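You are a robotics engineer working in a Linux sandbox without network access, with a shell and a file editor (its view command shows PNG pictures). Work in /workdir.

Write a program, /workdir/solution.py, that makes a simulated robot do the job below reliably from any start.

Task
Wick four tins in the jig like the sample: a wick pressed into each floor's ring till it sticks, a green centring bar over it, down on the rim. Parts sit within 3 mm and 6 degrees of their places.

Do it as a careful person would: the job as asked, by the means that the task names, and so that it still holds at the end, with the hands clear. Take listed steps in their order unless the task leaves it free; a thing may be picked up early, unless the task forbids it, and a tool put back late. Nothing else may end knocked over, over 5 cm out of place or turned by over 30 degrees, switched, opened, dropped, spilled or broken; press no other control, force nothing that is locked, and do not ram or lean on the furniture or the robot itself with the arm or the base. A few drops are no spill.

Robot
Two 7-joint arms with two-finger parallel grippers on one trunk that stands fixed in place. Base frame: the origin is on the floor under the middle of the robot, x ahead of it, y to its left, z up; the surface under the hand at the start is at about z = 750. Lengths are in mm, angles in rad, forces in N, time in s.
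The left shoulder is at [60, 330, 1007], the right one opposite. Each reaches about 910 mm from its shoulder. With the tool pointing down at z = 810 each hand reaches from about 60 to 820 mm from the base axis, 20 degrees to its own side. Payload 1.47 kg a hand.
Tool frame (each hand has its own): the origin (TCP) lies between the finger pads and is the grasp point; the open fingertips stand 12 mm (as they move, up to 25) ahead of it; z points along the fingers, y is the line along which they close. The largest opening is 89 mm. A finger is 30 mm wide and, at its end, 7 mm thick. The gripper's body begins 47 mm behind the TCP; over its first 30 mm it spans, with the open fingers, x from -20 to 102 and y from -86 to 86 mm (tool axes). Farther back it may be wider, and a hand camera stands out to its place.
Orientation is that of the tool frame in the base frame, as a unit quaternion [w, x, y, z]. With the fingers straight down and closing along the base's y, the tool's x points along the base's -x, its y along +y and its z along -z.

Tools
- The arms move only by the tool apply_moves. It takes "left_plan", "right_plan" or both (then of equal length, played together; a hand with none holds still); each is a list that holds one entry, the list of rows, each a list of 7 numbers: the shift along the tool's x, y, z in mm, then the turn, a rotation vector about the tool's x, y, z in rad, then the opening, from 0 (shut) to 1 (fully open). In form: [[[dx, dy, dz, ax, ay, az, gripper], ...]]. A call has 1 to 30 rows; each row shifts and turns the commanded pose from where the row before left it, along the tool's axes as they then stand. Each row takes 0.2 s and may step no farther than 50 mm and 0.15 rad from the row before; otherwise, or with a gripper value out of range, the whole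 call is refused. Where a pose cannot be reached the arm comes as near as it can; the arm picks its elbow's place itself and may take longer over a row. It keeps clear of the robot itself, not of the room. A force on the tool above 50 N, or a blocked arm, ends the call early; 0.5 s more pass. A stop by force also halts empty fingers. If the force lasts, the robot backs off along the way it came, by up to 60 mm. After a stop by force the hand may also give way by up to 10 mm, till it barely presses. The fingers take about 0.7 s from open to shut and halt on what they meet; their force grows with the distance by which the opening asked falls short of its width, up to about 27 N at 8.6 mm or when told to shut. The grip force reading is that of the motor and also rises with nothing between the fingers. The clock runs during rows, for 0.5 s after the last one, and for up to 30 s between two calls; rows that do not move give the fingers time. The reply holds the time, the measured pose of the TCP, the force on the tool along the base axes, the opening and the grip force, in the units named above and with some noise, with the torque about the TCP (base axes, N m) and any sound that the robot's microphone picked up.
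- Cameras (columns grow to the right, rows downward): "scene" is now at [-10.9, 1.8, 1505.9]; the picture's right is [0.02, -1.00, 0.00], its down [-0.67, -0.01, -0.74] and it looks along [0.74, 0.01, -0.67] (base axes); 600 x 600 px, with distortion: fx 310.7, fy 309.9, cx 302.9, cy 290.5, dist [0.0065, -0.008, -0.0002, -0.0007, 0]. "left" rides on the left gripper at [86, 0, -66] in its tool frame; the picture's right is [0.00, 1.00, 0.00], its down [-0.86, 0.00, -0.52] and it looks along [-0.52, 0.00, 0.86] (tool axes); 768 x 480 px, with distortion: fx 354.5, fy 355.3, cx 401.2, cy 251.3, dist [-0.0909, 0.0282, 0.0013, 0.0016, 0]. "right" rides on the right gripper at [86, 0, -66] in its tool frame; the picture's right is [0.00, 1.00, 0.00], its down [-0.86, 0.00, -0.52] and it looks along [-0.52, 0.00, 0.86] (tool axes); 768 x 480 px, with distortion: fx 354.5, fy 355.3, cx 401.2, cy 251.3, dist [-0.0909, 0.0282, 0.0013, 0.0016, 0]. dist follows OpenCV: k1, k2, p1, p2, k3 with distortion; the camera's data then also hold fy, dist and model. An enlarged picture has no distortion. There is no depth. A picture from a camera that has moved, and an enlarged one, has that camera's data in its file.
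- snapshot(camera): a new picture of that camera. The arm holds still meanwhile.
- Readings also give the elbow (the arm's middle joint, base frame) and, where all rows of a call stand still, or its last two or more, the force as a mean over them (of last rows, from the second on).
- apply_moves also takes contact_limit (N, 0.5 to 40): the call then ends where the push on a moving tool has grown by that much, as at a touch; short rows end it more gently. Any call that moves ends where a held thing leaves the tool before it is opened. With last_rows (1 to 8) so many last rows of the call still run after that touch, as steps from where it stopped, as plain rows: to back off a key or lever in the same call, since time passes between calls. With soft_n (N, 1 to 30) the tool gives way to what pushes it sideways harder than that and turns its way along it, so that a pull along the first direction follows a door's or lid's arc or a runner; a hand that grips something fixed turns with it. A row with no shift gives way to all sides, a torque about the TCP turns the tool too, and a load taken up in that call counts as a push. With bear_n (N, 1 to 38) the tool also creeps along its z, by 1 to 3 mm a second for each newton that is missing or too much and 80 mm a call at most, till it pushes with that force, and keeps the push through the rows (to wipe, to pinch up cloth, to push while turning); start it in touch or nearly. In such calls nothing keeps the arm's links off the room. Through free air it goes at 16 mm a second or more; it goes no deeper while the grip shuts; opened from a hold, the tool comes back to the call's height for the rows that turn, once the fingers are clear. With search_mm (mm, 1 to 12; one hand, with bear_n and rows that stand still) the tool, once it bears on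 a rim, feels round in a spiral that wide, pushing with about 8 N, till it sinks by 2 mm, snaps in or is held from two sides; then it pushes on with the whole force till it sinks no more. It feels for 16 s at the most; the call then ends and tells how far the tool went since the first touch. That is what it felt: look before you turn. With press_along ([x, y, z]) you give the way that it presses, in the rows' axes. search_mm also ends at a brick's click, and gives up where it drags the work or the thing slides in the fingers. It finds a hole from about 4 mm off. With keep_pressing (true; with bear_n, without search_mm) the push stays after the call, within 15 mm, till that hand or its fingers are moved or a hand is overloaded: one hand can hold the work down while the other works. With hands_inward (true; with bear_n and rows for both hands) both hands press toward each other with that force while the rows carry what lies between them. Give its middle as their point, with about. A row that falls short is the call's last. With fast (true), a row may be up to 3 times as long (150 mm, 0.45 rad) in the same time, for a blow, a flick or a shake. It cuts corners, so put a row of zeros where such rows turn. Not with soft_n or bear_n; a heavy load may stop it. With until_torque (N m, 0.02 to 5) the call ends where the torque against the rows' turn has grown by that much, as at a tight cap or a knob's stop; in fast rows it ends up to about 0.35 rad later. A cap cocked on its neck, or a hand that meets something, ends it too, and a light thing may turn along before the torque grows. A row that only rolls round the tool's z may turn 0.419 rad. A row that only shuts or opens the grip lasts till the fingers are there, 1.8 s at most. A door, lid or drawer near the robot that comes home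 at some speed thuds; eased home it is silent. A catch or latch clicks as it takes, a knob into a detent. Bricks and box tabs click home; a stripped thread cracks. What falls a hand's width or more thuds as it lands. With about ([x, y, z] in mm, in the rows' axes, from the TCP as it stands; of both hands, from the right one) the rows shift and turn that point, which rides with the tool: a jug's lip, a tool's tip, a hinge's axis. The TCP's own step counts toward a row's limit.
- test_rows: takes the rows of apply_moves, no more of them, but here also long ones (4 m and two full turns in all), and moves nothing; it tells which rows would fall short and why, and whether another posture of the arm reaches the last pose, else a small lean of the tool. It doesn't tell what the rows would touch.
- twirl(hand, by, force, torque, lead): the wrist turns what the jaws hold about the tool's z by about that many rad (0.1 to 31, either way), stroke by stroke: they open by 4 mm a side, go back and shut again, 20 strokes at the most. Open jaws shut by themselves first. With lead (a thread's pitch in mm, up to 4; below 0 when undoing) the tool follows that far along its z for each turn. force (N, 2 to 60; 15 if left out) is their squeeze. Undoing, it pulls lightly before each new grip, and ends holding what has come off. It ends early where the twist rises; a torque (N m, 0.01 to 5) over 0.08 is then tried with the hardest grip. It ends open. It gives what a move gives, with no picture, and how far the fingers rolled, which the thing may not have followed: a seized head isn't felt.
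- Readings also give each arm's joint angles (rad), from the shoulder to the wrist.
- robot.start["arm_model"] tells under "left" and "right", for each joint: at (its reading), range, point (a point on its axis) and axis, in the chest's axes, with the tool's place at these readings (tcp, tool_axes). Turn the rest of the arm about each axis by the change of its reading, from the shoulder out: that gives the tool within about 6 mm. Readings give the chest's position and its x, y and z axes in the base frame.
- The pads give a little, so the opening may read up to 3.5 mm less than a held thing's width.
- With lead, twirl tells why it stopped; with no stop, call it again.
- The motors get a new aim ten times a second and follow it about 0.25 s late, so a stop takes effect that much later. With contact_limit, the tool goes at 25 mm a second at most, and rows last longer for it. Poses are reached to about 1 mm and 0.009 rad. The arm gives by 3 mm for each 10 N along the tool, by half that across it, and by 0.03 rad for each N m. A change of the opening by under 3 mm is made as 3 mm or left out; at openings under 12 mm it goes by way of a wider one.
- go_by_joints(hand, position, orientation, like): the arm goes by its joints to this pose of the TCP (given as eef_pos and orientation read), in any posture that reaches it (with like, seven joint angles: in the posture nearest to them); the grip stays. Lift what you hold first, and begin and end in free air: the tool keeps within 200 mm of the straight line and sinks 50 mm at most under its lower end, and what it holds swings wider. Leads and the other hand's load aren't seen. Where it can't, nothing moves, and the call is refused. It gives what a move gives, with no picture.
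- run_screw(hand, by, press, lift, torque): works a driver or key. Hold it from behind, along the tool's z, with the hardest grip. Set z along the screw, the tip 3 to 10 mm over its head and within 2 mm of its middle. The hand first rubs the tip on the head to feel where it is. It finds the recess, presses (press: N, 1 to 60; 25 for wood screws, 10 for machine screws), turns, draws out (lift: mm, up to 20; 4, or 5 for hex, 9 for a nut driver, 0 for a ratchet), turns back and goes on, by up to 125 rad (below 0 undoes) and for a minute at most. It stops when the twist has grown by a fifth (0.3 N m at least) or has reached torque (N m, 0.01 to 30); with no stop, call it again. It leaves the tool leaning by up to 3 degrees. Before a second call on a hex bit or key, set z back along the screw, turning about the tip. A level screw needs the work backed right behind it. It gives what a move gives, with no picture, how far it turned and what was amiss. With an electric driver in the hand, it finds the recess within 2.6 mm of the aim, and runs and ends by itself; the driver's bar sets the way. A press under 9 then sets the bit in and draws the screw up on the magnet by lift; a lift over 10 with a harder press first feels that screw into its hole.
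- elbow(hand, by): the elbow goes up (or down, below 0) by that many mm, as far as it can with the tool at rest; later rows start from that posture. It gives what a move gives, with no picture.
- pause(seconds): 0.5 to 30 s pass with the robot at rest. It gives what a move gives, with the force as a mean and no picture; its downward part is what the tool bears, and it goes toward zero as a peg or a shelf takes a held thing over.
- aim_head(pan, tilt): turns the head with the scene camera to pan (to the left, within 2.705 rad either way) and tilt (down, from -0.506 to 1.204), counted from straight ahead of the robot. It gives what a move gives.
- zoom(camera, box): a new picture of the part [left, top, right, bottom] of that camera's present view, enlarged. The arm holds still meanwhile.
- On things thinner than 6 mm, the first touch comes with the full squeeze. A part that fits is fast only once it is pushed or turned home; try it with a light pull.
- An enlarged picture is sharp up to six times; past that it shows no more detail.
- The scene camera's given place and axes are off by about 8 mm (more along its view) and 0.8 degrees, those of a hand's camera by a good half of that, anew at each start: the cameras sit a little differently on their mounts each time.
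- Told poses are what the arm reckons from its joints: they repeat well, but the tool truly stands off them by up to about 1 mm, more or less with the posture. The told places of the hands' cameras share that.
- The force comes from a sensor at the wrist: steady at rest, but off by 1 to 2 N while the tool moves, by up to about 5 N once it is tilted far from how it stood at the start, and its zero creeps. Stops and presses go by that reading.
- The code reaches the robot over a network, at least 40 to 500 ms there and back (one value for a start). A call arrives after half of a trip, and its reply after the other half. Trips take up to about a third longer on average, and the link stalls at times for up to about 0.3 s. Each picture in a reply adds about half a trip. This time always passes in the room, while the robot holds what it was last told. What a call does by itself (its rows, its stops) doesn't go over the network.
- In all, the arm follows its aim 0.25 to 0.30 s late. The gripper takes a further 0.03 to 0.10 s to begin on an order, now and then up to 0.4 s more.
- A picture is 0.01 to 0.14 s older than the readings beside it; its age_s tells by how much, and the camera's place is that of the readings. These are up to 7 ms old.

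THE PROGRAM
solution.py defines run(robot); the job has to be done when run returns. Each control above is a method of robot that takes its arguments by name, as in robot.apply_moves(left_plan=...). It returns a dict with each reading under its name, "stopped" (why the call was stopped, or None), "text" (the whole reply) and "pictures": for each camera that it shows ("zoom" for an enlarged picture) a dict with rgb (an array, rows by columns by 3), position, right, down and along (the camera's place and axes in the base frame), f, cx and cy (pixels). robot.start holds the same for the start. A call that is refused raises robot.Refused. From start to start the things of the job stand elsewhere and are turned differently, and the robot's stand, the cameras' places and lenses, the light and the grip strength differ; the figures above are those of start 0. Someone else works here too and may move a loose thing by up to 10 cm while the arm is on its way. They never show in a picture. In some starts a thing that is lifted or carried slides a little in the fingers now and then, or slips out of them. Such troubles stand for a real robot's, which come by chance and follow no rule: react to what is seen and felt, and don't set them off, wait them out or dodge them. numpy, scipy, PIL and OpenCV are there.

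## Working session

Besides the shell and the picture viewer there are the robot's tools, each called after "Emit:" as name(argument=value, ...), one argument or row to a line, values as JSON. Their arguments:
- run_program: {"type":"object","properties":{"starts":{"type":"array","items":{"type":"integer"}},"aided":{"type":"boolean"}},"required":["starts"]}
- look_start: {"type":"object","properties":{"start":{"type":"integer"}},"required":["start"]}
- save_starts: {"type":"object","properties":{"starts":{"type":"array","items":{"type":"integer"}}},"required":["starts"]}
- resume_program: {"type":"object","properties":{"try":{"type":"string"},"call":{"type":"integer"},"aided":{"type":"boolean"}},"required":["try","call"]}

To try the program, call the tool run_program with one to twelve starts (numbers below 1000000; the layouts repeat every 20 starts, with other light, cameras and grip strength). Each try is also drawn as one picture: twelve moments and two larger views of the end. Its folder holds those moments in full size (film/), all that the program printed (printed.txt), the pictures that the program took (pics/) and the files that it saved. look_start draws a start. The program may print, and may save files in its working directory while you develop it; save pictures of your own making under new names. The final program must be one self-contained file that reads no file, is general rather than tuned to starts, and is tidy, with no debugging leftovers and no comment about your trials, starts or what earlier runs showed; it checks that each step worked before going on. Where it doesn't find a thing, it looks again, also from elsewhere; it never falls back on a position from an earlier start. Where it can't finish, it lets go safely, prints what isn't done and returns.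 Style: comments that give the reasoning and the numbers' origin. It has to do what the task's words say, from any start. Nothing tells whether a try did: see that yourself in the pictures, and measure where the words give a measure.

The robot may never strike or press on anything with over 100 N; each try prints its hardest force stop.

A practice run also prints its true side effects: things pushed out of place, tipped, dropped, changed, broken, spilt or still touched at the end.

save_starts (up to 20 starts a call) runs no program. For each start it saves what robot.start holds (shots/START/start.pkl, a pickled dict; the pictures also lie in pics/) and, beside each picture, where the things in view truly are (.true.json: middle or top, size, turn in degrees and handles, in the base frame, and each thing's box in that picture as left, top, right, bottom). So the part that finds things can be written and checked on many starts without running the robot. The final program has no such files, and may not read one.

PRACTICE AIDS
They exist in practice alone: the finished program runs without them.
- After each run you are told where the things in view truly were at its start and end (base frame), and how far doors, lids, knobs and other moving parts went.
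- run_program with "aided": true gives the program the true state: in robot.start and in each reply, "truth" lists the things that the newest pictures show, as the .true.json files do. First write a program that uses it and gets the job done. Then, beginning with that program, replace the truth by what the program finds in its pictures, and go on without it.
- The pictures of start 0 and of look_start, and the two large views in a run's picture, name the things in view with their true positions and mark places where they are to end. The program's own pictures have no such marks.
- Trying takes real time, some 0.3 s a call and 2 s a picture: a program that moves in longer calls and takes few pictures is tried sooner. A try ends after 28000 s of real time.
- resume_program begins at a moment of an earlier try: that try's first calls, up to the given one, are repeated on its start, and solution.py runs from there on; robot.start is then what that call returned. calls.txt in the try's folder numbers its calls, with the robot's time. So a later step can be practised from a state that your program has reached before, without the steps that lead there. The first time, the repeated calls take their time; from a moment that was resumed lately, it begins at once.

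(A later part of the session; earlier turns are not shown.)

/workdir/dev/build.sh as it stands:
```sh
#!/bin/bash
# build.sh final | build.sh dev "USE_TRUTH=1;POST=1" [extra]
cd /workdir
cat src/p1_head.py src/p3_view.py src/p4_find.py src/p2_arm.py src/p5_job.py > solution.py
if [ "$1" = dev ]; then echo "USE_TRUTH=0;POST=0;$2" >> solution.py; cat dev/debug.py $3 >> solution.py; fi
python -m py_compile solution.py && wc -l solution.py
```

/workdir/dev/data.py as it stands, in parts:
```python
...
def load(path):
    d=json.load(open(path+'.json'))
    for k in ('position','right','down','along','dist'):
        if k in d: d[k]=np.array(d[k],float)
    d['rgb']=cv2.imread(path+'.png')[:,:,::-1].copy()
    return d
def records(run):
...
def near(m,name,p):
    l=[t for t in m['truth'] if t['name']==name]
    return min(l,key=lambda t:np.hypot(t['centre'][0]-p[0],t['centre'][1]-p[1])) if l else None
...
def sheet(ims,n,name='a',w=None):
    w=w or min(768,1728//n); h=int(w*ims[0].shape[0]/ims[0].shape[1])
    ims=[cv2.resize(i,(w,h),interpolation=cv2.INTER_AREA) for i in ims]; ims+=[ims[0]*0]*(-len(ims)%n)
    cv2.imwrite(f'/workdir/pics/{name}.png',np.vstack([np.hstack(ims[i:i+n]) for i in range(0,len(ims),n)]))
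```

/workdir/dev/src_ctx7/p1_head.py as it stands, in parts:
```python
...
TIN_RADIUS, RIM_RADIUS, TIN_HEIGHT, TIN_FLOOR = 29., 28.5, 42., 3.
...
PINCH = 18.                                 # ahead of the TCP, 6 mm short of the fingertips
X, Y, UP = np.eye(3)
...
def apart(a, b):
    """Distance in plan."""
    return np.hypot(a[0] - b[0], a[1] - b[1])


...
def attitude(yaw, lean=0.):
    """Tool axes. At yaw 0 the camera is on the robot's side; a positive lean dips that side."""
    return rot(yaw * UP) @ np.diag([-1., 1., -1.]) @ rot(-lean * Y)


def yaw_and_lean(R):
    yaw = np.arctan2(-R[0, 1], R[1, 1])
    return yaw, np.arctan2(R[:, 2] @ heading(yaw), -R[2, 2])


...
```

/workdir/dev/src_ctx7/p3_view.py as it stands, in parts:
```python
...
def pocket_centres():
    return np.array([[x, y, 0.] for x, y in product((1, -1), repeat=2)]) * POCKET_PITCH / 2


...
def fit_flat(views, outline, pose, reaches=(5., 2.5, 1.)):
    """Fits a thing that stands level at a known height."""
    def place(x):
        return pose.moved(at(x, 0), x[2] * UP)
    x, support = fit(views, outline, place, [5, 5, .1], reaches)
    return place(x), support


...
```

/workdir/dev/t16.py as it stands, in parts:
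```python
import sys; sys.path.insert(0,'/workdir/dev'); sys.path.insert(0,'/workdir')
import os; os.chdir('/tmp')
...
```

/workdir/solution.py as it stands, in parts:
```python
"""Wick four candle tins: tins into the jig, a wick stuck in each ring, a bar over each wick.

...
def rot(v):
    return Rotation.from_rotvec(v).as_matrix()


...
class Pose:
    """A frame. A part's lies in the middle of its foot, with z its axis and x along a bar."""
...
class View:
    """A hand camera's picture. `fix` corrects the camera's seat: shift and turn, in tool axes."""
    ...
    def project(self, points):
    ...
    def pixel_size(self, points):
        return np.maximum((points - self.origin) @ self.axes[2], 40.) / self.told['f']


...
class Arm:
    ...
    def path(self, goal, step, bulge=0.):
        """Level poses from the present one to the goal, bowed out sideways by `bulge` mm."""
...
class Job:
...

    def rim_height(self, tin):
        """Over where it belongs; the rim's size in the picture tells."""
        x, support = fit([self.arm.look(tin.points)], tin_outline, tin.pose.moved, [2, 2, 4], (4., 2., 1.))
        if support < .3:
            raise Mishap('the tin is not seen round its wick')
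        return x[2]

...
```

```bash
cd /workdir; dev/build.sh final; cp solution.py /tmp/sol.py; cat > dev/t17.py <<'E'
import sys; sys.path[:0]=['/tmp','/workdir/dev']
from sol import *; from data import *
run=sys.argv[1]
ms=[m for m in records(run) if m['tag'].startswith('rim_height')]
ims=[]
for a,b in zip(ms[::2],ms[1::2]):
    tool=Pose(a['p'],a['R']); v=View(load(a['file']),tool,a['opening'],np.array(a['fix']))
    h=tool*Pose(a['hold'][:3],rot(a['hold'][3:]))
    ta,tb=near(a,'candle tin',h.p),near(b,'candle tin',h.p)
    ok=tb['centre'][2]-ta['centre'][2]>=2
    u=v.project(h.p); s=12/v.pixel_size(h.p)
    im=cv2.getRectSubPix(v.told['rgb'][:,:,::-1].copy(),(int(2*s),int(1.6*s)),(float(u[0]),float(u[1]-.2*s)))
    im=cv2.resize(im,(345,276),interpolation=cv2.INTER_CUBIC); cv2.putText(im,f"{a['n']} {'+' if ok else '-'}",(3,20),0,.7,(0,255,0) if ok else (0,0,255),2); ims.append(im)
print(len(ims),v.pixel_size(h.p)); sheet(ims[:20],5)
E
python dev/t17.py 053_start3
```

```text
1492 solution.py
12 0.2296015576450863
```

View /workdir/pics/a.png

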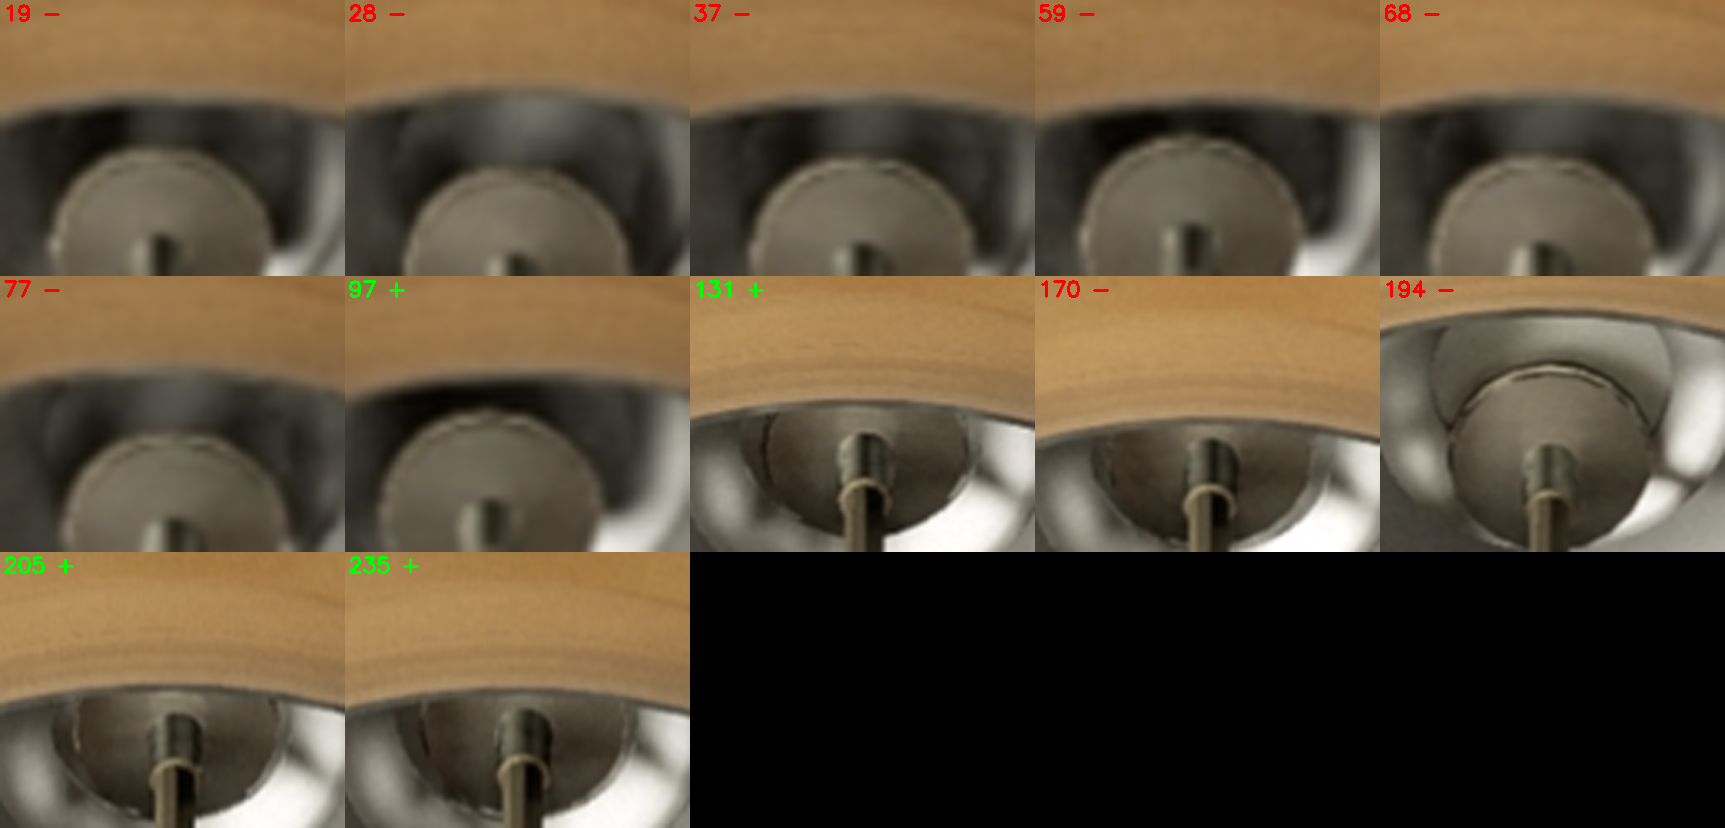

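```bash
cd /workdir; cat runs/048_start3/printed.txt; grep -E "^(press_into|lifts_tin|choose_grasp wick|check_hold.*wick|!!)" runs/048_start3/log.txt | sed -E 's/\([0-9.]+s\)//; s/ +/ /g' | awk '/^lifts/{print "   => " $2; next}{printf "%s%s", substr($0,1,150), (/^press/?"":"\n")}' | sed -E 's/press_into_ring ://; s/\[wick [^]]*\] tilt [0-9.]+//' | cut -c1-170
```

```text
Looking again, since the bar does not go down on the rim.
All four tins are wicked.
Wick 1 is pressed in, but has not held a pull.
Wick 2 is pressed in, but has not held a pull.
presses  cp 1- 1- 1- 1 2+ 3+ 4+- 1- 1- 1- 1- 2- 2- 2- 2- 1- 1- 1- 1- 2- 2- 2- 2- 2- 2- 2- 2 t 1153.2 cpu 133
bonds  x(2.0,2.0) x(2.0,2.3) S(0.0,-0.3) S(0.7,0.0)
choose_grasp wick : left [639.2 -13.9 822.5] turn 1.76 lean 0.00 jaws 22.0 goal [583.7 232.1 764.5]
check_hold :  err [ 0.2 1.7 -1.2] truetilt 0] x=[0.69 0.79 0. ] sup=0.82
 F [-0.2, 0.1, 2.7] over [ 0.5 0. -0.3] tilt [0.7 0.7]  err [ 0.5 1.1 -0.8] truetilt 0]   => tin
 F [-0.2, 0.2, 2.6] over [ 0.6 -0.3 -0.2] tilt [0.7 0.7]  err [-0.3 1. -0.7] truetilt 0]   => tin
 F [-0.4, 0.1, 2.8] over [ 0.6 0.2 -0.2] tilt [0.7 0.7]  err [-0.2 1.7 -0.7] truetilt 0]   => tin
 F [-0.1, -0.1, 2.3] over [-0.1 0.1 -0.2] tilt [ 1.4 -1.2]  err [-0.1 1.3 -0.7] truetilt 0]choose_grasp wick : left [632.4 -51.6 822.5] turn 1.81 lean 0.00 jaws 22.0 goal
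check_hold :  err [ 0.4 1.4 -1.1] truetilt 0] x=[0.79 0.73 0. ] sup=0.88
 F [-0.7, 0.0, 2.7] over [ 0.5 -0. -0.2] tilt [ 0.6 -2.4]  err [ 0.4 1.6 -0.7] truetilt 0]   => tin
choose_grasp wick : left [625. -89.3 822.5] turn 1.86 lean 0.00 jaws 22.0 goal [600.5 137.7 764.5]
check_hold :  err [-0.5 1.1 -0.6] truetilt 0] x=[ 0.82 -0.24 -0. ] sup=0.84
 F [-0.2, -0.2, 2.3] over [-0.1 -0.5 -0.3] tilt [0.7 2. ]  err [-0. 1.5 -0.8] truetilt 0]   => tin
choose_grasp wick : left [ 616.2 -126.9 822.4] turn 0.86 lean 0.10 jaws 22.0 goal [505.7 122. 764.5]
check_hold :  err [-1.3 1. -0.8] truetilt 0] x=[ 0.6 -0.43 -0. ] sup=0.80
 F [0.4, -0.4, 2.3] over [ 0.6 -0.1 -0.4] tilt [1. 2.6]  err [-1. 0.9 -0.9] truetilt 0]   => tin
choose_grasp wick : left [582. 231.6 829.5] turn 0.88 lean 0.00 jaws 22.0 goal [581.6 231.7 764.5]
   => tin
 F [0.6, 0.0, 2.9] over [ 0.5 0.2 -0.3] tilt [ 3.8 -0.5]  err [-0.2 1. -0.8] truetilt 0]   => tin
 F [0.2, -0.3, 2.2] over [ 0.2 0.1 -0.7] tilt [1.7 5.1]  err [-0.6 1. -0.2] truetilt 0]   => tin
 F [0.6, -0.1, 1.5] over [ 0. -0.2 -0.6] tilt [ 1.4 -5.6]  err [-0.6 1.4 -1.1] truetilt 0]   => tin
 F [0.5, -0.5, 2.3] over [ 0.5 -0.6 -0.4] tilt [-1.4 1.9]  err [-0.7 1. -0.9] truetilt 0]choose_grasp wick : left [488.3 215.3 829.5] turn 0.79 lean 0.00 jaws 22.0 goal [
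   => tin
 F [0.3, 0.0, 2.7] over [ 0.5 0.3 -0.2] tilt [ 3.3 -0.9]  err [-0.8 1.1 -0.7] truetilt 0]   => tin
 F [0.0, -0.1, 2.9] over [ 0.1 0.1 -0.1] tilt [-0.5 -1.9]  err [-0.6 1.7 -0.6] truetilt 0]   => tin
 F [0.0, -0.2, 3.0] over [ 0.1 -0.5 -0.1] tilt [0.4 2.4]  err [-0.7 0.1 -0.6] truetilt 0]   => tin
 F [0.3, -0.1, 2.4] over [ 0. -0.3 -0.1] tilt [-0. -3.9]  err [-0.7 0.4 -0.6] truetilt 0]choose_grasp wick : left [582.9 232.1 829.5] turn 0.88 lean 0.00 jaws 22.0 goal [
   => tin
 F [0.0, -0.1, 3.0] over [ 0.1 -0.4 -0.5] tilt [0. 2.4]  err [-0.4 0.6 -1. ] truetilt 0]   => tin
 F [0.4, 0.0, 2.8] over [-0.2 -0.4 -0.8] tilt [0. 2.4]  err [ 0.3 0.8 -1.3] truetilt 0]   => tin
 F [0.4, 0.0, 1.8] over [ 0.8 0.3 -0.7] tilt [ 3.9 -2.6]  err [ 0.1 0.8 -1.2] truetilt 0]   => tin
 F [0.0, -0.3, 2.8] over [-0.1 -0.8 -0.8] tilt [-1.2 -0.2]  err [-0.1 1. -1.3] truetilt 0]choose_grasp wick : left [487.3 216. 831.1] turn 0.78 lean 0.00 jaws 22.0 goal [
   => tin
 F [0.2, 0.2, 2.7] over [ 0.4 -0. -0.5] tilt [-0.1 0.4]  err [-1.6 0.7 0.6] truetilt 0]   => tin
 F [0.2, -0.3, 2.5] over [ 0.2 -0.4 -0.8] tilt [-1.2 4.2]  err [-0.9 0.1 0.3] truetilt 0]   => tin
 F [-0.1, -0.1, 3.1] over [ 0.5 -0.2 -0.8] tilt [ 0.9 -3.5]  err [-1.4 1.1 0.3] truetilt 0]   => tin
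 F [-0.2, -0.3, 3.2] over [-0.1 -0.4 -0.6] tilt [ 0.4 -1.6]  err [-0.6 0.8 0.5] truetilt 0]!! set_bar: the bar does not go down on the rim x=[ 0.97 -0.07 -0. ] sup=0.96
choose_grasp wick : left [488.4 216.7 829.5] turn 0.78 lean 0.00 jaws 22.0 goal [488.5 216.8 764.5]
   => tin
 F [-0.1, 0.2, 3.5] over [ 0.4 0.6 -0.2] tilt [ 0. -2.4]  err [ 0. 0.9 -0.7] truetilt 0]   => tin
 F [0.2, -0.2, 1.7] over [ 0.1 -0. -0.7] tilt [-1.5 3.4]  err [-1. 0.3 -1.2] truetilt 0]   => tin
 F [0.5, -0.3, 1.7] over [ 0.4 0.2 -1. ] tilt [ 0.5 -4.4]  err [-0.3 1.5 -0.5] truetilt 0]   => tin
 F [0.3, 0.2, 2.8] over [ 0.3 -0.2 -0.7] tilt [1.4 0. ]  err [-0.7 0.9 -1.2] truetilt 0]
```

```bash
cd /workdir; for f in dev/x[1-8].py dev/e[1-5].py; do echo "$f: $(grep -m1 '^#' $f | cut -c1-200)"; done; for r in runs/0[0-5]*; do echo "== $r $(tail -n 4 $r/printed.txt 2>/dev/null | tr '\n' '|' | cut -c1-190)"; done | tail -n 62; grep FINAL runs/048_start3/log.txt
```

```text
dev/x1.py: 
dev/x2.py: # ---- experiment: several ways of pressing and testing, each judged by tilting the tin
dev/x3.py: # ---- experiment: how do carried parts slide or fall?
dev/x4.py: # ---- experiment: scatter parts on purpose and scan
dev/x5.py: 
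dev/x6.py: # ---- experiment: which step loosens a wick? Each T is a tilt test.
dev/x7.py: # ---- experiment: strength of the bond under a sideways poke
dev/x8.py: # ---- experiment: pull and release in the air; how far may the stick be pushed over?
dev/e1.py: 
dev/e2.py: 
dev/e3.py: 
dev/e4.py: 
dev/e5.py: 
== runs/013_start19 go left [467.5 187.3 817. ] -> [467.3 186.5 817.7] F [0.0, 0.1, 0.0] open 2.3 24.9 stop None t 47.6 []|     [(' tin', [468.0, 186.0, 789.0], 0, 768.0), ('wick', [467.0, 186.0, 809.0], 0, 771
== runs/014_start19 go left [467.5 187.3 817. ] -> [468.  187.2 818.1] F [-0.1, -0.1, 0.1] open 2.3 24.1 stop None t 44.5 []|     [(' tin', [468.0, 188.0, 790.0], 0, 769.0), ('wick', [468.0, 187.0, 810.0], 0, 7
== runs/015_start39 go left [472.5 187.5 815. ] -> [472.2 187.7 814.7] F [-0.4, 0.0, 0.0] open 0.0 22.7 stop None t 63.0 []|*side 5 63.0 [472.2, 187.7, 814.7] [-0.4, 0.0, 0.0] []|go left [474.5 187.5 815. ] -> 
== runs/015_start59 go left [472.5 187.5 815. ] -> [472.8 187.3 815. ] F [-0.2, 0.4, 0.1] open 2.3 24.8 stop None t 60.1 []|*side 5 60.1 [472.8, 187.3, 815.0] [-0.2, 0.4, 0.1] [(' tin', [469.0, 188.0, 783.0], -
== runs/016_start10   File "solution.py", line 114, in note|    s.meta.write(json.dumps(dict(tag=tag,t=r['t'],side=a.side,p=r[a.side+'_eef_pos'],q=r[a.side+'_orientation'],opening=r[a.side+'_opening'],truth=r['
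== runs/016_start59   File "solution.py", line 114, in note|    s.meta.write(json.dumps(dict(tag=tag,t=r['t'],side=a.side,p=r[a.side+'_eef_pos'],q=r[a.side+'_orientation'],opening=r[a.side+'_opening'],truth=r['
== runs/017_start59     [468.  92.] ([467.0, 93.0, 806.0], 90.0, 0) ([467.0, 93.0, 803.0], -76.0, 0) ([467.0, 93.0, 783.0], 175.0, 0)|bar op 17.9 dz 47.8 F [ 0.1 -0.2  0.6] ([467.0, 188.0, 806.0], 90.0, 0) ([46
== runs/018_start59 4 1:-0.0/0.3/-5.1- 1.5:1.0/0.2/-5.1- 2:1.1/0.3/-5.5- 2.5:2.4/0.8/-5.3S 3:2.7/0.7/-5.5S 4:3.5/1.0/-5.4S 5:4.1/1.0/-5.3S 7:6.3/1.1/-5.2S 10:9.0/2.6/-5.4- 15:13.1/3.2/-5.5- 20:16.8/4.6/-5.6-|8 
== runs/019_start59 1.5x25:1.4/0.5S 1.0x25:0.9/0.2S 2.5x12:2.2/0.9- 2.5x25:2.4/0.7- 2.5x6:2.3/0.4- 2.5x25:2.4/1.0- 1.5x12:1.2/0.3- 4x12:3.5/0.4- 1.5x25:1.3/0.2- 4x6:3.0/0.4- 1.5x25:1.3/0.2- ([515.0, 140.0, 761.
== runs/020_start59 1.5x25:1.4/0.5 52/51/0 | 2.5x25:2.5/0.2 85/52/34|1.5x25:1.5/0.1 47/47/0 | 2.5x25:2.4/0.3 86/51/35|1.5x25:1.5/0.2 52/52/0 | 2.5x25:2.3/0.5 52/52/0 | 4x12:3.9/0.7 86/52/34|1.5x25:1.5/0.2 51/52
== runs/021_start59 1x5:0.7/0.1 t0 4/0 | 1.2x25:1.2/0.2 t0 4/0 | 2.5x25:2.4/0.5 t0 5/0 | 1.2x25:1.1/0.3 t0 5/0 | 4x25:3.8/0.9 t0 5/0 | 1.2x25:1.2/0.1 t0 4/0 | 2.5x10:2.4/0.0 t0 4/0|0.0x0:-0.3/0.3 t0 5/0 | 1.2x2
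== runs/023_start59 8:7.7/1.8S <17/17> <34/34> <57/57> [7:0/0S] [9:0/0S] [12:0/0S]|4:3.7/0.8- | 4:3.7/0.7S <17/17> <34/34> <57/57> [7:0/0S] [9:4/0-] | 4:3.8/0.6- | 1.2:1.1/0.3S <17/17> <34/34> <57/57> [7:0/0S] 
== runs/024_start59 tab [-9.90e-01  3.00e-02  6.15e+01] [ 0.     0.002 -1.   ]|1.2/0.1 o0.5 t3 z-5.3 S | 1.1/0.4 o0.6 t2 z-5.5 S | 2.5/0.5 o0.6 t2 z-5.4 S | 1.1/0.2 o0.6 t6 z-5.6 - | 2.5/0.5 o0.5 t6 z-5.6 - | 1
== runs/025_start59 1 o1 0.9/0.3 z853.1 t0 [5/0]|3 o1 1.7/0.4 z846.2 t0 [5/0]|1.5 o1 1.5/0.4 z853.2 t0 [5/0]||
== runs/026_start59 0,0: 4,-5 t0 1.4/0.3 z-5.5 - | 0,15: -16,-0 t1 1.1/0.1 z-5.7 - | lost|lost|0,0: -2,1 t0 1.6/0.4 z-5.3 S | 0,15: -8,-1 t1 1.1/0.2 z-5.6 - | 0,0: 6,-3 t0 1.3/0.1 z-5.7 - | 15,0: 1,18 t1 1.2/0.
== runs/027_start59 lost|fell|
== runs/028_start19 None|None|None|None None|
== runs/029_start19 Looking again, since the wick is not where it was.|Not done: wick 1, wick 2, wick 3, wick 4, bar 1, bar 2, bar 3, bar 4|presses 11 t 504.2 cpu 6|bonds ????|
== runs/030_start19 up     [ 0.5 -0.3  0.3] [-2.  1.  1.] [-12  10  14  21   5 -36  -2]|down   [ 0.4 -0.4 -0.3] [-3.  3.  1.] [-16  26  18  31  10 -61  -6]|zero   [ 0.4 -0.4 -0.3] [-2.  1.  1.] [-16  24  18  31
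== runs/031_start19 [ 0.4 -0.3 -0.1] [ 2. -3.  1.] | [ 0.5 -0.5  0.3] [-2.  2.  3.] | [0.4 0.5 0.1] [ 3. -2. -1.] | [-0.6 -0.3 -1. ] [-5.  1. -1.] | [ 0.1  0.3 -0.1] [ 6. -2. -1.] | [-0.4 -0.4 -0. ] [-3.  0. -1
== runs/032_start10   File "solution.py", line 538, in play|    raise Mishap(f'the {self.side} arm ' + (stop.split(';')[0] if stop else 'fell short'))|<run_path>.Mishap: the left arm fell short||
== runs/032_start19     job.travel(tool.moved(15 * UP)); STATE['tag'] = 'pm'; arm.trim(tool); arm.jaws(0.)|                                                          ^^^^^^^^|AttributeError: 'Arm' object has no 
== runs/032_start2     job.travel(tool.moved(15 * UP)); STATE['tag'] = 'pm'; arm.trim(tool); arm.jaws(0.)|                                                          ^^^^^^^^|AttributeError: 'Arm' object has no 
== runs/033_start10   File "solution.py", line 539, in play|    raise Mishap(f'the {self.side} arm ' + (stop.split(';')[0] if stop else 'fell short'))|<run_path>.Mishap: the right arm fell short||
== runs/033_start4 Looking again, since the tin is not where it was.|Not done: tin 4, wick 4, bar 1, bar 2, bar 3, bar 4|presses 122233 t 689.6 cpu 8|bonds ????|
== runs/033_start9 Looking again, since the bar does not go over its wick.|All four tins are wicked.|presses 1122234 t 537.8 cpu 7|bonds ----|
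== runs/034_start19 F1.5 [ 0.3 -0.1  1.9] z-0.6 lean0.00 S(37,37)|F2.5 [-0.1  0.3  0.5] z-0.6 lean0.00 S(40,40)|F4 [-0.6  0.6  4.1] z-0.2 lean0.01 S(40,40)|F6 [-0.9  0.5  5.1] z-0.1 lean-0.01 S(40,40)|
== runs/034_start2 F1.5 [-0.6  0.3  2.8] z-0.4 lean0.05 S(40,40)|F2.5 [-1.   0.2  2.7] z-1.1 lean0.10 S(40,40)|F4 [-1.1  0.2  3.8] z-3.2 lean0.16 -(40,79)|F6 [-2.4  1.7  7.3] z-2.0 lean0.25 -(40,76)|
== runs/034_start9   File "solution.py", line 539, in play|    raise Mishap(f'the {self.side} arm ' + (stop.split(';')[0] if stop else 'fell short'))|<run_path>.Mishap: the left arm fell short||
== runs/035_start19   File "solution.py", line 837, in measure|    raise Mishap(f'the {part.kind.name} is not {where}')|<run_path>.Mishap: the tin is not between the fingers||
== runs/036_start19 A:x|the tin is not in its pocket|the tin is not in its pocket|the tin is not in its pocket|
== runs/037_start19 wick . . . . . . <drop1 t0 z796> . . . . . <drop2 t0 z810> .|tin . . . . . . . . . . . . . .|bar . 0:[0,-22,52]t69 <drop1 t90 z759> . . . . 0:[-1,8,51]t20 <drop1 t0 z758> . . . . . . .|
== runs/037_start4 wick . . . . . . . . . . . . . .|tin . . . . . . . . . . . . . .|bar . . . . . . . . . . . . . .|
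== runs/037_start59 wick . . . . . . . 2:[0,0,2]t0 . . <. t0 z796> . . . . .|tin . . . . . . . . . 2:[0,0,3]t1 . . . . .|bar . . . 2:[0,-1,3]t0 . . . . . . <drop1 t0 z758> . . . .|
== runs/038_start4 A:S B+:S the tin is not in its place|the tin is not in its place|the tin is off its place|D:S the wick is off its place|
== runs/039_start13 the left arm fell short|
== runs/039_start3 the left arm fell short|the hand met something on its way to the bar|
== runs/039_start6 
== runs/041_start4 left_torque: [0.01, 0.05, 0.01]|left_opening: 88.8|left_gripper_force: 0.0|le [-2.37, 0.684, 2.255, 2.297, -0.52, 1.356, -1.963] [399.6, -450.0, 1000.3] [-25.8, -471.1, 1255.1] None|
== runs/042_start0 Looking again, since the wick is off its place.|All four tins are wicked.|presses  1+ 2+ 3+ 4++ t 565.5 cpu 47|bonds 4..1 x(40,56)!x(40,32)!|
== runs/042_start15 Looking again, since the fingers missed the wick.|All four tins are wicked.|presses  cp cp 1+ 2 cp cp 2- 2- 2+ 3+ 4- 4+ cp cp t 957.4 cpu 105|bonds 4..1 !x(40,57)Sx(40,31)|
== runs/043_start14  P U+(0.2,0.2,2.5) TS B Tx| P TS B TS U+(-0.4,-0.1,3.4) TS B !the bar does not go over its wick| P U+(-0.3,0.1,3.2) TS B TS U+(-0.3,-0.6,0.8) TS| P TS B TS U+(-1.0,-0.1,3.0) TS B TS|
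== runs/043_start8  P U-(-0.3,0.3,2.0) TS B TS U+(0.0,0.2,1.5) TS| P TS B TS U+(-1.2,-0.1,2.0) TS B TS| P U+(-0.4,0.4,1.3) TS B TS U-(-1.1,-0.1,2.0) TS| P TS B TS U-(-0.7,-0.3,2.3) TS B !the bar does not go ov
== runs/044_start14  N b Kx(2.3,2.0) s !the fingers missed the wick| P U+(0.1,0.1,2.9) b KS(0.0,0.0) s !the fingers missed the wick| N b !the hand met something on its way to the bar| P U+(-0.1,-0.2,1.0) b KS(0
== runs/044_start8  N b Kx(2.0,2.3) s !the fingers missed the wick| P U+(1.2,0.8,2.0) b KS(0.0,0.0) s !the fingers missed the wick| N b Kx(2.0,2.3) s !the fingers missed the wick| P U+(-0.6,1.1,2.1) b KS(0.0,-
== runs/045_start1  N b s KS(0.0,-0.3)| P U+(0.7,-0.2,2.6) b KS(0.0,-0.3) s KS(0.0,0.0)| P U+(0.3,-0.6,2.1) b s KS(-0.3,0.0)| P U+(0.0,0.1,2.6) b KS(0.0,0.0) s KS(0.0,0.0)|
== runs/045_start3  N b s Kx(1.3,3.0)| P U+(-0.4,-0.1,2.5) b KS(0.0,0.0) s Kx(1.0,3.0)| P U+(-0.1,-0.1,2.5) b s KS(0.0,0.3)| P U-(0.1,-0.4,1.5) b Kx(2.3,2.3) s KS(-0.3,0.0)|
== runs/045_start7  N b s KS(0.0,0.0)| P U+(-0.3,0.1,2.9) b KS(0.3,-0.3) s !the wick is off its place| P U+(0.7,0.4,2.4) b s KS(0.0,0.0)| P U+(-0.9,0.2,2.8) b Kx(2.0,2.7) s Kx(0.3,2.3)|
== runs/046_start3 P1.5[0.1, -0.1, 2.6] 0.4:w0t0s0 1.5:w1t0s1 2.4:w1t0s1 4.7:w3t0s1|P1.5[0.7, -0.4, 1.9] top[0.2, -0.5, 3.9]z0.6w0 -0.1:w0t0s0 1.6:w1t0s0 2.6:w2t0s0 4.6:w4t0s0|P1.5[-0.1, -0.2, 2.8] top[-0.2, 0
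== runs/046_start8 P1.5[-0.4, 0.1, 1.8] -0.6:w0t0s0 1.6:w0t0s0 2.7:w0t0s1 4.0:w1t0s1 5.8:w2t0s1 7.2:w4t0s1|P1.5[-0.7, 0.3, 2.1] top[2.1, -0.4, 2.1]z-6.4w0 0.2:w0t0s0 1.0:w0t0s0 3.1:w1t0s0 4.2:w2t0s0 6.4:w4t0s0
== runs/047_start3  P A+ TS 1(1.7:w1t0) Tx| D+ TS 2(1.8:w2t0) Tx| P A+ TS 1(1.7:w1t0) Tx| D+ TS 1(1.7:w2t0) Tx|
== runs/047_start8  P A+ TS 1(2.9:w1t0) Tx| D+ TS 2(4.2:w2t0) Tx| P A+ TS 1(2.9:w1t0) Tx| D+ TS 1(2.9:w1t0) Tx|
== runs/048_start3 Wick 1 is pressed in, but has not held a pull.|Wick 2 is pressed in, but has not held a pull.|presses  cp 1- 1- 1- 1 2+ 3+ 4+- 1- 1- 1- 1- 2- 2- 2- 2- 1- 1- 1- 1- 2- 2- 2- 2- 2- 2- 2- 2 t 11
== runs/048_start9 Looking again, since the wick is not where it was.|All four tins are wicked.|presses  1+ 2- 2- 2+ cp++ t 948.9 cpu 112|bonds  S(0.7,-0.3) S(0.0,0.0) S(0.0,0.0) S(0.0,0.0)|
== runs/049_start8  P1.9 TS 2 r1.9 TS 2 r2.0 TS 2 r1.9 TS 2 r2.5 TS u-| P1.9 2 r2.1 2 r1.9 2 r2.5 TS u+ 2 r2.0 TS| P2.2 Tx| Q4.1 2 q5.2 2 q5.0 2 q4.0 TS u+ 2 q5.1 Tx|
== runs/050_start3  TS u- r2.6 TS u- r2.6 TS u+|
== runs/051_start3 (0, 0) tin off [-0.2  0.8] F [0.7 0.  2.6] moved [ 0.1 -0.1  2.3] F [ 0.2 -0.1  0. ] up 0.1|(0, 0) tin off [-0.2  0.9] F [-0.9  0.2  3. ] moved [-0.1 -0.1  2.7] F [-0.3  0.3  0.3] up 0.4|(0,
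== runs/052_start3 (-5, 0) [-5.7 -0.9] F [0.5, -0.3, 3.0] up 0.2|(0, 16) [ 1.7 14.5] F [0.1, -0.2, 1.9] up 0.2|(0, -16) [  4.1 -16.5] F [0.2, -0.3, 3.2] up 1.8|(0, 0) [-1.9  0.7] F [-0.1, -0.2, 2.8] up 0.1|
== runs/053_start3              ~^^^^^^^^^^^^^^^|  File "solution.py", line 1162, in measure|    raise Mishap(f'the {part.kind.name} is not {where}')|<run_path>.Mishap: the tin is not x|
set_bar (0.5s): FINAL hole-stick [-2.3, -0.7] hole-tin [2.2, -0.2] stick moved [2.5, -0.5] sup 0.7 1.0 0.9
set_bar (0.3s): FINAL hole-stick [-1.7, -0.6] hole-tin [0.1, -0.0] stick moved [0.3, 0.2] sup 0.8 1.0 0.9
set_bar (0.3s): FINAL hole-stick [0.5, -0.9] hole-tin [0.9, -1.3] stick moved [0.4, -0.4] sup 0.8 1.0 0.9
set_bar (0.3s): FINAL hole-stick [-0.1, -0.9] hole-tin [0.1, -0.3] stick moved [-0.2, 0.2] sup 0.8 1.0 0.9
set_bar (0.4s): FINAL hole-stick [0.8, -1.3] hole-tin [0.8, -0.7] stick moved [-1.1, 0.0] sup 0.8 1.0 0.9
```

```bash
cd /workdir; for r in 018_start59 019_start59 020_start59 021_start59 023_start59 024_start59 026_start59 052_start3; do echo "== $r"; cut -c1-420 runs/$r/printed.txt | tail -n 9; done; grep -n -A42 "^def run" runs/023_start59/solution.py | tail -n 44 | cut -c1-220
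```

```text
== 018_start59
4 1:-0.0/0.3/-5.1- 1.5:1.0/0.2/-5.1- 2:1.1/0.3/-5.5- 2.5:2.4/0.8/-5.3S 3:2.7/0.7/-5.5S 4:3.5/1.0/-5.4S 5:4.1/1.0/-5.3S 7:6.3/1.1/-5.2S 10:9.0/2.6/-5.4- 15:13.1/3.2/-5.5- 20:16.8/4.6/-5.6-
8 1:0.9/0.1/-5.2- 1.5:1.3/0.2/-5.5S 2:1.6/0.3/-5.6S 2.5:1.9/0.5/-5.3S 3:2.3/0.2/-5.5S 4:3.1/0.5/-5.5S 5:4.4/0.6/-5.5S 7:6.2/1.6/-5.7- 10:9.0/1.5/-5.6S 15:13.7/3.3/-5.4- 20:17.3/4.0/-6.6-
16 1:1.1/0.1/-5.2S 1.5:1.2/0.3/-5.1S 2:1.7/0.5/-5.2S 2.5:2.2/0.7/-5.2S 3:2.6/0.6/-5.4S 4:3.7/1.1/-5.2S 5:4.3/1.0/-5.4S 7:6.5/1.3/-5.1S 10:8.9/2.1/-5.4S 15:13.7/3.2/-5.3S 20:17.4/2.4/-5.4-
29 1:0.9/0.1/-5.1S 1.5:0.8/0.3/-5.3S 2:1.3/0.4/-5.3S 2.5:2.1/0.1/-5.3S 3:2.6/0.8/-5.1S 4:3.6/0.8/-5.2S 5:4.5/1.0/-5.4- 7:7.0/1.7/-5.3- 10:9.9/1.9/-5.4- 15:14.8/3.0/-5.8- 20:19.2/4.0/-6.7-
== 019_start59
1.5x25:1.4/0.5S 1.0x25:0.9/0.2S 2.5x12:2.2/0.9- 2.5x25:2.4/0.7- 2.5x6:2.3/0.4- 2.5x25:2.4/1.0- 1.5x12:1.2/0.3- 4x12:3.5/0.4- 1.5x25:1.3/0.2- 4x6:3.0/0.4- 1.5x25:1.3/0.2- ([515.0, 140.0, 761.0], -90.0, 0)
1.5x25:1.4/0.2- 2.5x25:2.5/0.6- 4x12:3.6/0.4- 2.5x25:2.4/0.2- 2.5x12:2.2/0.2- 1.5x25:1.4/0.2- 1.0x25:0.8/0.4- 4x6:3.2/0.2- 2.5x6:2.0/0.3- 1.5x12:1.1/0.2- 1.5x25:1.4/0.4- ([515.0, 140.0, 761.0], -90.0, 0)
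1.5x25:1.6/0.3- 1.5x12:1.4/0.3S 1.0x25:1.1/0.2S 4x12:3.6/0.3- 1.5x25:1.4/0.2- 4x6:3.1/0.2- 2.5x25:2.3/0.5- 1.5x25:1.5/0.6- 2.5x12:2.0/0.5- 2.5x6:1.6/0.2- 2.5x25:2.3/0.3- ([515.0, 140.0, 761.0], -90.0, 0)
1.5x25:-0.1/0.4- 1.0x25:-0.1/0.3- 1.5x12:0.0/0.3- 2.5x6:0.1/0.4- 2.5x12:0.0/0.3- 2.5x25:0.1/0.1- 2.5x25:0.1/0.2- 1.5x25:0.2/0.2- 4x12:0.1/0.3- 1.5x25:0.1/0.1- 4x6:0.2/0.1- ([515.0, 140.0, 761.0], -90.0, 0)
== 020_start59
1.5x25:1.4/0.5 52/51/0 | 2.5x25:2.5/0.2 85/52/34
1.5x25:1.5/0.1 47/47/0 | 2.5x25:2.4/0.3 86/51/35
1.5x25:1.5/0.2 52/52/0 | 2.5x25:2.3/0.5 52/52/0 | 4x12:3.9/0.7 86/52/34
1.5x25:1.5/0.2 51/52/0 | 2.5x25:2.4/0.4 86/51/35
== 021_start59
1x5:0.7/0.1 t0 4/0 | 1.2x25:1.2/0.2 t0 4/0 | 2.5x25:2.4/0.5 t0 5/0 | 1.2x25:1.1/0.3 t0 5/0 | 4x25:3.8/0.9 t0 5/0 | 1.2x25:1.2/0.1 t0 4/0 | 2.5x10:2.4/0.0 t0 4/0
0.0x0:-0.3/0.3 t0 5/0 | 1.2x25:1.1/0.2 t0 4/0 | 2.5x25:2.5/0.6 t0 4/0 | 1.2x25:1.2/0.2 t0 5/0 | 4x25:3.8/1.4 t0 5/0 | 1.2x25:1.3/0.2 t0 5/0 | 2.5x10:2.3/0.3 t0 5/0
1x10:0.9/0.2 t0 5/0 | 1.2x25:1.2/0.3 t0 3/0 | 2.5x25:2.4/0.5 t0 4/0 | 1.2x25:1.2/0.1 t0 3/0 | 4x25:3.7/1.1 t0 4/0 | 1.2x25:1.1/0.5 t0 4/0 | 2.5x10:2.1/0.1 t0 4/0
2.5x25:2.8/2.3 t0 0/0 | 1.2x25:1.3/0.1 t0 0/0 | 2.5x25:2.3/0.4 t0 5/0 | 1.2x25:1.2/0.2 t0 4/0 | 4x25:3.7/0.1 t0 5/0 | 1.2x25:1.2/0.1 t0 4/0 | 2.5x10:2.5/0.3 t0 5/0
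== 023_start59
8:7.7/1.8S <17/17> <34/34> <57/57> [7:0/0S] [9:0/0S] [12:0/0S]
4:3.7/0.8- | 4:3.7/0.7S <17/17> <34/34> <57/57> [7:0/0S] [9:4/0-] | 4:3.8/0.6- | 1.2:1.1/0.3S <17/17> <34/34> <57/57> [7:0/0S] [9:0/0S] [12:0/0-]
15:14.6/3.6- | 15:14.4/3.4- | 1.2:1.0/0.3- | 1.2:0.9/0.2-
2.5:2.5/0.2- | 2.5:2.1/0.1- | 2.5:2.6/0.4- | 1.2:1.3/0.4S <17/17> <34/34> <57/57> [7:0/0S] [9:0/0-]
== 024_start59
tab [-0.73 -0.12 61.4 ] [ 0.  0. -1.]
1.3/0.3 o0.5 t4 z-5.6 - | 1.1/0.3 o0.6 t4 z-5.8 - | 2.3/0.2 o0.3 t4 z-5.7 - | 1.0/0.2 o0.7 t4 z-6.1 - | 2.2/0.6 o0.5 t6 z-5.8 - | 1.2/0.2 o0.8 t4 z-5.9 - | 3.6/0.5 o0.3 t6 z-6.2 - | 1.0/0.3 o0.8 t4 z-5.9 - | 2.3/0.2 o0.3 t4 z-6.2 - | 1.0/0.3 o0.4 t4 z-5.7 -
tab [-0.98  0.34 61.6 ] [-0.002  0.    -1.   ]
1.0/0.4 o0.3 t2 z-5.4 S | 1.4/0.2 o0.6 t1 z-5.4 S | 2.5/0.4 o0.7 t3 z-5.5 S | 1.3/0.1 o0.8 t2 z-5.5 S | 2.5/0.4 o0.4 t3 z-5.4 S | 1.1/0.1 o0.5 t4 z-5.5 S | 3.8/1.1 o0.8 t3 z-5.3 S | 1.1/0.4 o0.9 t5 z-5.5 - | 2.4/0.3 o0.5 t5 z-5.7 - | 1.1/0.2 o0.3 t5 z-5.8 -
tab [-9.90e-01  3.00e-02  6.15e+01] [ 0.     0.002 -1.   ]
1.2/0.1 o0.5 t3 z-5.3 S | 1.1/0.4 o0.6 t2 z-5.5 S | 2.5/0.5 o0.6 t2 z-5.4 S | 1.1/0.2 o0.6 t6 z-5.6 - | 2.5/0.5 o0.5 t6 z-5.6 - | 1.0/0.2 o0.4 t6 z-6.2 - | 4.0/0.5 o0.5 t6 z-6.2 - | 1.0/0.1 o0.3 t6 z-5.9 - | 2.3/0.3 o0.4 t8 z-6.5 - | 1.0/0.2 o0.2 t6 z-6.2 -
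tab [ 0.1   0.09 61.6 ] [ 0.002 -0.    -1.   ]
1.2/0.4 o0.8 t2 z-5.4 S | 1.1/0.3 o0.5 t8 z-5.3 S | 2.5/0.2 o0.6 t4 z-5.7 - | 1.2/0.4 o1.1 t4 z-6.1 - | 2.4/0.3 o0.3 t4 z-6.3 - | 1.0/0.4 o0.5 t4 z-6.2 - | 3.7/0.3 o1.2 t4 z-6.3 - | 1.0/0.3 o0.7 t4 z-6.2 - | 2.4/0.4 o0.9 t4 z-6.3 - | 1.2/0.3 o0.5 t4 z-6.6 -
== 026_start59
0,0: 4,-5 t0 1.4/0.3 z-5.5 - | 0,15: -16,-0 t1 1.1/0.1 z-5.7 - | lost
lost
0,0: -2,1 t0 1.6/0.4 z-5.3 S | 0,15: -8,-1 t1 1.1/0.2 z-5.6 - | 0,0: 6,-3 t0 1.3/0.1 z-5.7 - | 15,0: 1,18 t1 1.2/0.2 z-5.8 - | 0,0: 2,3 t0 1.6/0.2 z-3.7 - | 0,-15: 10,-4 t1 1.0/0.3 z-5.2 - | lost
== 052_start3
(-22, 0) [-20.2  -1.8] F [0.1, -0.1, 2.5] up -0.1
(0, 0) [ 0.7 -0.7] F [0.5, -0.5, 1.5] up -0.4
(11, 0) [12.1 -3. ] F [0.4, -0.2, 1.3] up 0.2
(-11, 0) [-11.3  -2.9] F [0.4, -0.3, 1.6] up -0.1
(5, 0) [-0.5 -3.3] F [0.0, -0.2, 2.6] up 0.3
(-5, 0) [-5.7 -0.9] F [0.5, -0.3, 3.0] up 0.2
(0, 16) [ 1.7 14.5] F [0.1, -0.2, 1.9] up 0.2
(0, -16) [  4.1 -16.5] F [0.2, -0.3, 3.2] up 1.8
(0, 0) [-1.9  0.7] F [-0.1, -0.2, 2.8] up 0.1
223:def run(robot):
224-    s=Aided(robot); L,Rt=s.L,s.Rt
225-    T=s.truth
226-    tins,wicks,bars=[[np.array(t['centre']) for t in T if t['name']==n] for n in('candle tin','tabbed wick','centring bar')]
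227-    park=np.array([230,-560,1080.]); Rt.swing(park,Rt.yaw_for(park,.7))
228-    wicks.sort(key=L.radius); tins.sort(key=lambda p:-L.radius(p))
229-    def lv(name,p): return s.near(name,p,L.reply['truth'])
230-    def live(name,p): return np.array(lv(name,p)['centre'])
231-    plans=[[8,8,1.2,1.2],[4,4,4,1.2],[15,15,1.2,1.2],[2.5,2.5,2.5,1.2]]
232-    for C,p,plan in list(zip(tins,wicks,plans))[:4]:
233-        L.grip=.25
234-        L.swing(at(p,915),L.yaw_for(p,.7)); s.snap('x',L); p=live('tabbed wick',p); L.line(at(p,820)); L.jaws(0.); z0=L.p[2]
235-        L.line(at(p,915)); L.swing(at(C,915),L.yaw_for(C,.7)); s.snap('x',L); L.line(at(C,870)); C=live('candle tin',C); L.line(at(C,835)); R=attitude(L.yaw_for(C,.7))
236-        if L.opening<1: print('lost'); L.line(at(C,915)); continue
237-        out=[]
238-        def pull():
239-            L.line(at(L.aim,z0+9),step=3); return live('candle tin',C)[2]>775
240-        for k,n in enumerate(plan):
241-            C=live('candle tin',C)
242-            L.line(at(C,z0+15),R,step=5); L.line(at(C,z0-3.6),step=2,rest=2)
243-            L.line(L.aim,rest=20,bear_n=n); f=L.force; zp=L.p[2]
244-            stuck=pull(); o=f'{n}:{f[2]:.1f}/{np.hypot(*f[:2]):.1f}{"S" if stuck else "-"}'
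245-            if stuck:
246-                L.line(at(C,860)); 
247-                for a in (.3,.6,1.):
248-                    L.line(L.aim,R@rot([0,-a,0]),rest=3); o+=f" <{lv('tabbed wick',C)['tilt']}/{lv('candle tin',C)['tilt']}>"
249-                    if lv('candle tin',C)['centre'][2]<780: break
250-                L.line(L.aim,R); stuck=lv('candle tin',C)['centre'][2]>780
251-                if not stuck: out.append(o); break
252-            for d in [7,9,12]:
253-                if not stuck: break
254-                L.line(at(C,zp+.8),step=3); L.jaws(.15); L.line(at(C,zp+12),step=5); a=b=0
255-                L.line(L.aim+R[:,1]*d,step=2,rest=1); a=lv('tabbed wick',C)['tilt']; b=lv('candle tin',C)['tilt']
256-                L.line(at(C,zp+12),step=3)
257-                L.line(at(C,zp+.3),step=5); L.jaws(0.); z0=L.p[2]+5.2
258-                stuck=pull(); o+=f' [{d}:{a}/{b}{"S" if stuck else "-"}]'
259-            out.append(o)
260-            if stuck: break
261-        print(' | '.join(out))
262-        L.line(at(C,z0-4),step=2); L.jaws(.2); L.line(at(C,915))
```

```bash
cd /workdir; cat > dev/t18.py <<'E'
import sys; sys.path[:0]=['/tmp','/workdir/dev']
from sol import *; from data import *
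np.set_printoptions(precision=2,suppress=True)
ims=[]
for run in sys.argv[1:]:
  R=records(run)
  for a,b in zip(R,R[1:]):
    if a['tag']!='measure tin in its place' or b['tag']!='follow_jig': continue
    tool=Pose(a['p'],a['R']); va,vb=(View(load(m['file']),tool,m['opening'],np.array(m['fix'])) for m in (a,b))
    jig=Pose(a['jig'][:3],rot(a['jig'][3]*UP)); fl=min((jig*Pose(c-10*UP) for c in pocket_centres()),key=lambda f:apart(f.p,tool(PINCH*UP)))
    tin,s=fit_flat([va],tin_outline,fl,(4,2.5,1.5,1))
    vb.rims=[tin(TIN_HEIGHT*UP)]; j2,s2=fit_flat([vb],jig_outline,jig,(4,2,1)); f2=min((j2*Pose(c-10*UP) for c in pocket_centres()),key=lambda f:apart(f.p,fl.p))
    A=attitude(yaw_and_lean(tool.R)[0])
    print(run,'tin-aim',(A.T@(tin.p-fl.p))[:2],'tin-pocket',(A.T@(tin.p-f2.p))[:2],f'{s:.2f} {s2:.2f} lean {yaw_and_lean(tool.R)[1]:.2f}')
    ims.append(va.told['rgb'][:,:,::-1])
sheet(ims[:6],3)
E
python dev/t18.py 048_start3 048_start9 049_start8 047_start3 047_start8 045_start1 045_start7
```

```text
Traceback (most recent call last):
  File "/workdir/dev/t18.py", line 16, in <module>
    sheet(ims[:6],3)
    ~~~~~^^^^^^^^^^^
  File "/workdir/dev/data.py", line 32, in sheet
    w=w or min(768,1728//n); h=int(w*ims[0].shape[0]/ims[0].shape[1])
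                                     ~~~^^^
IndexError: list index out of range
```

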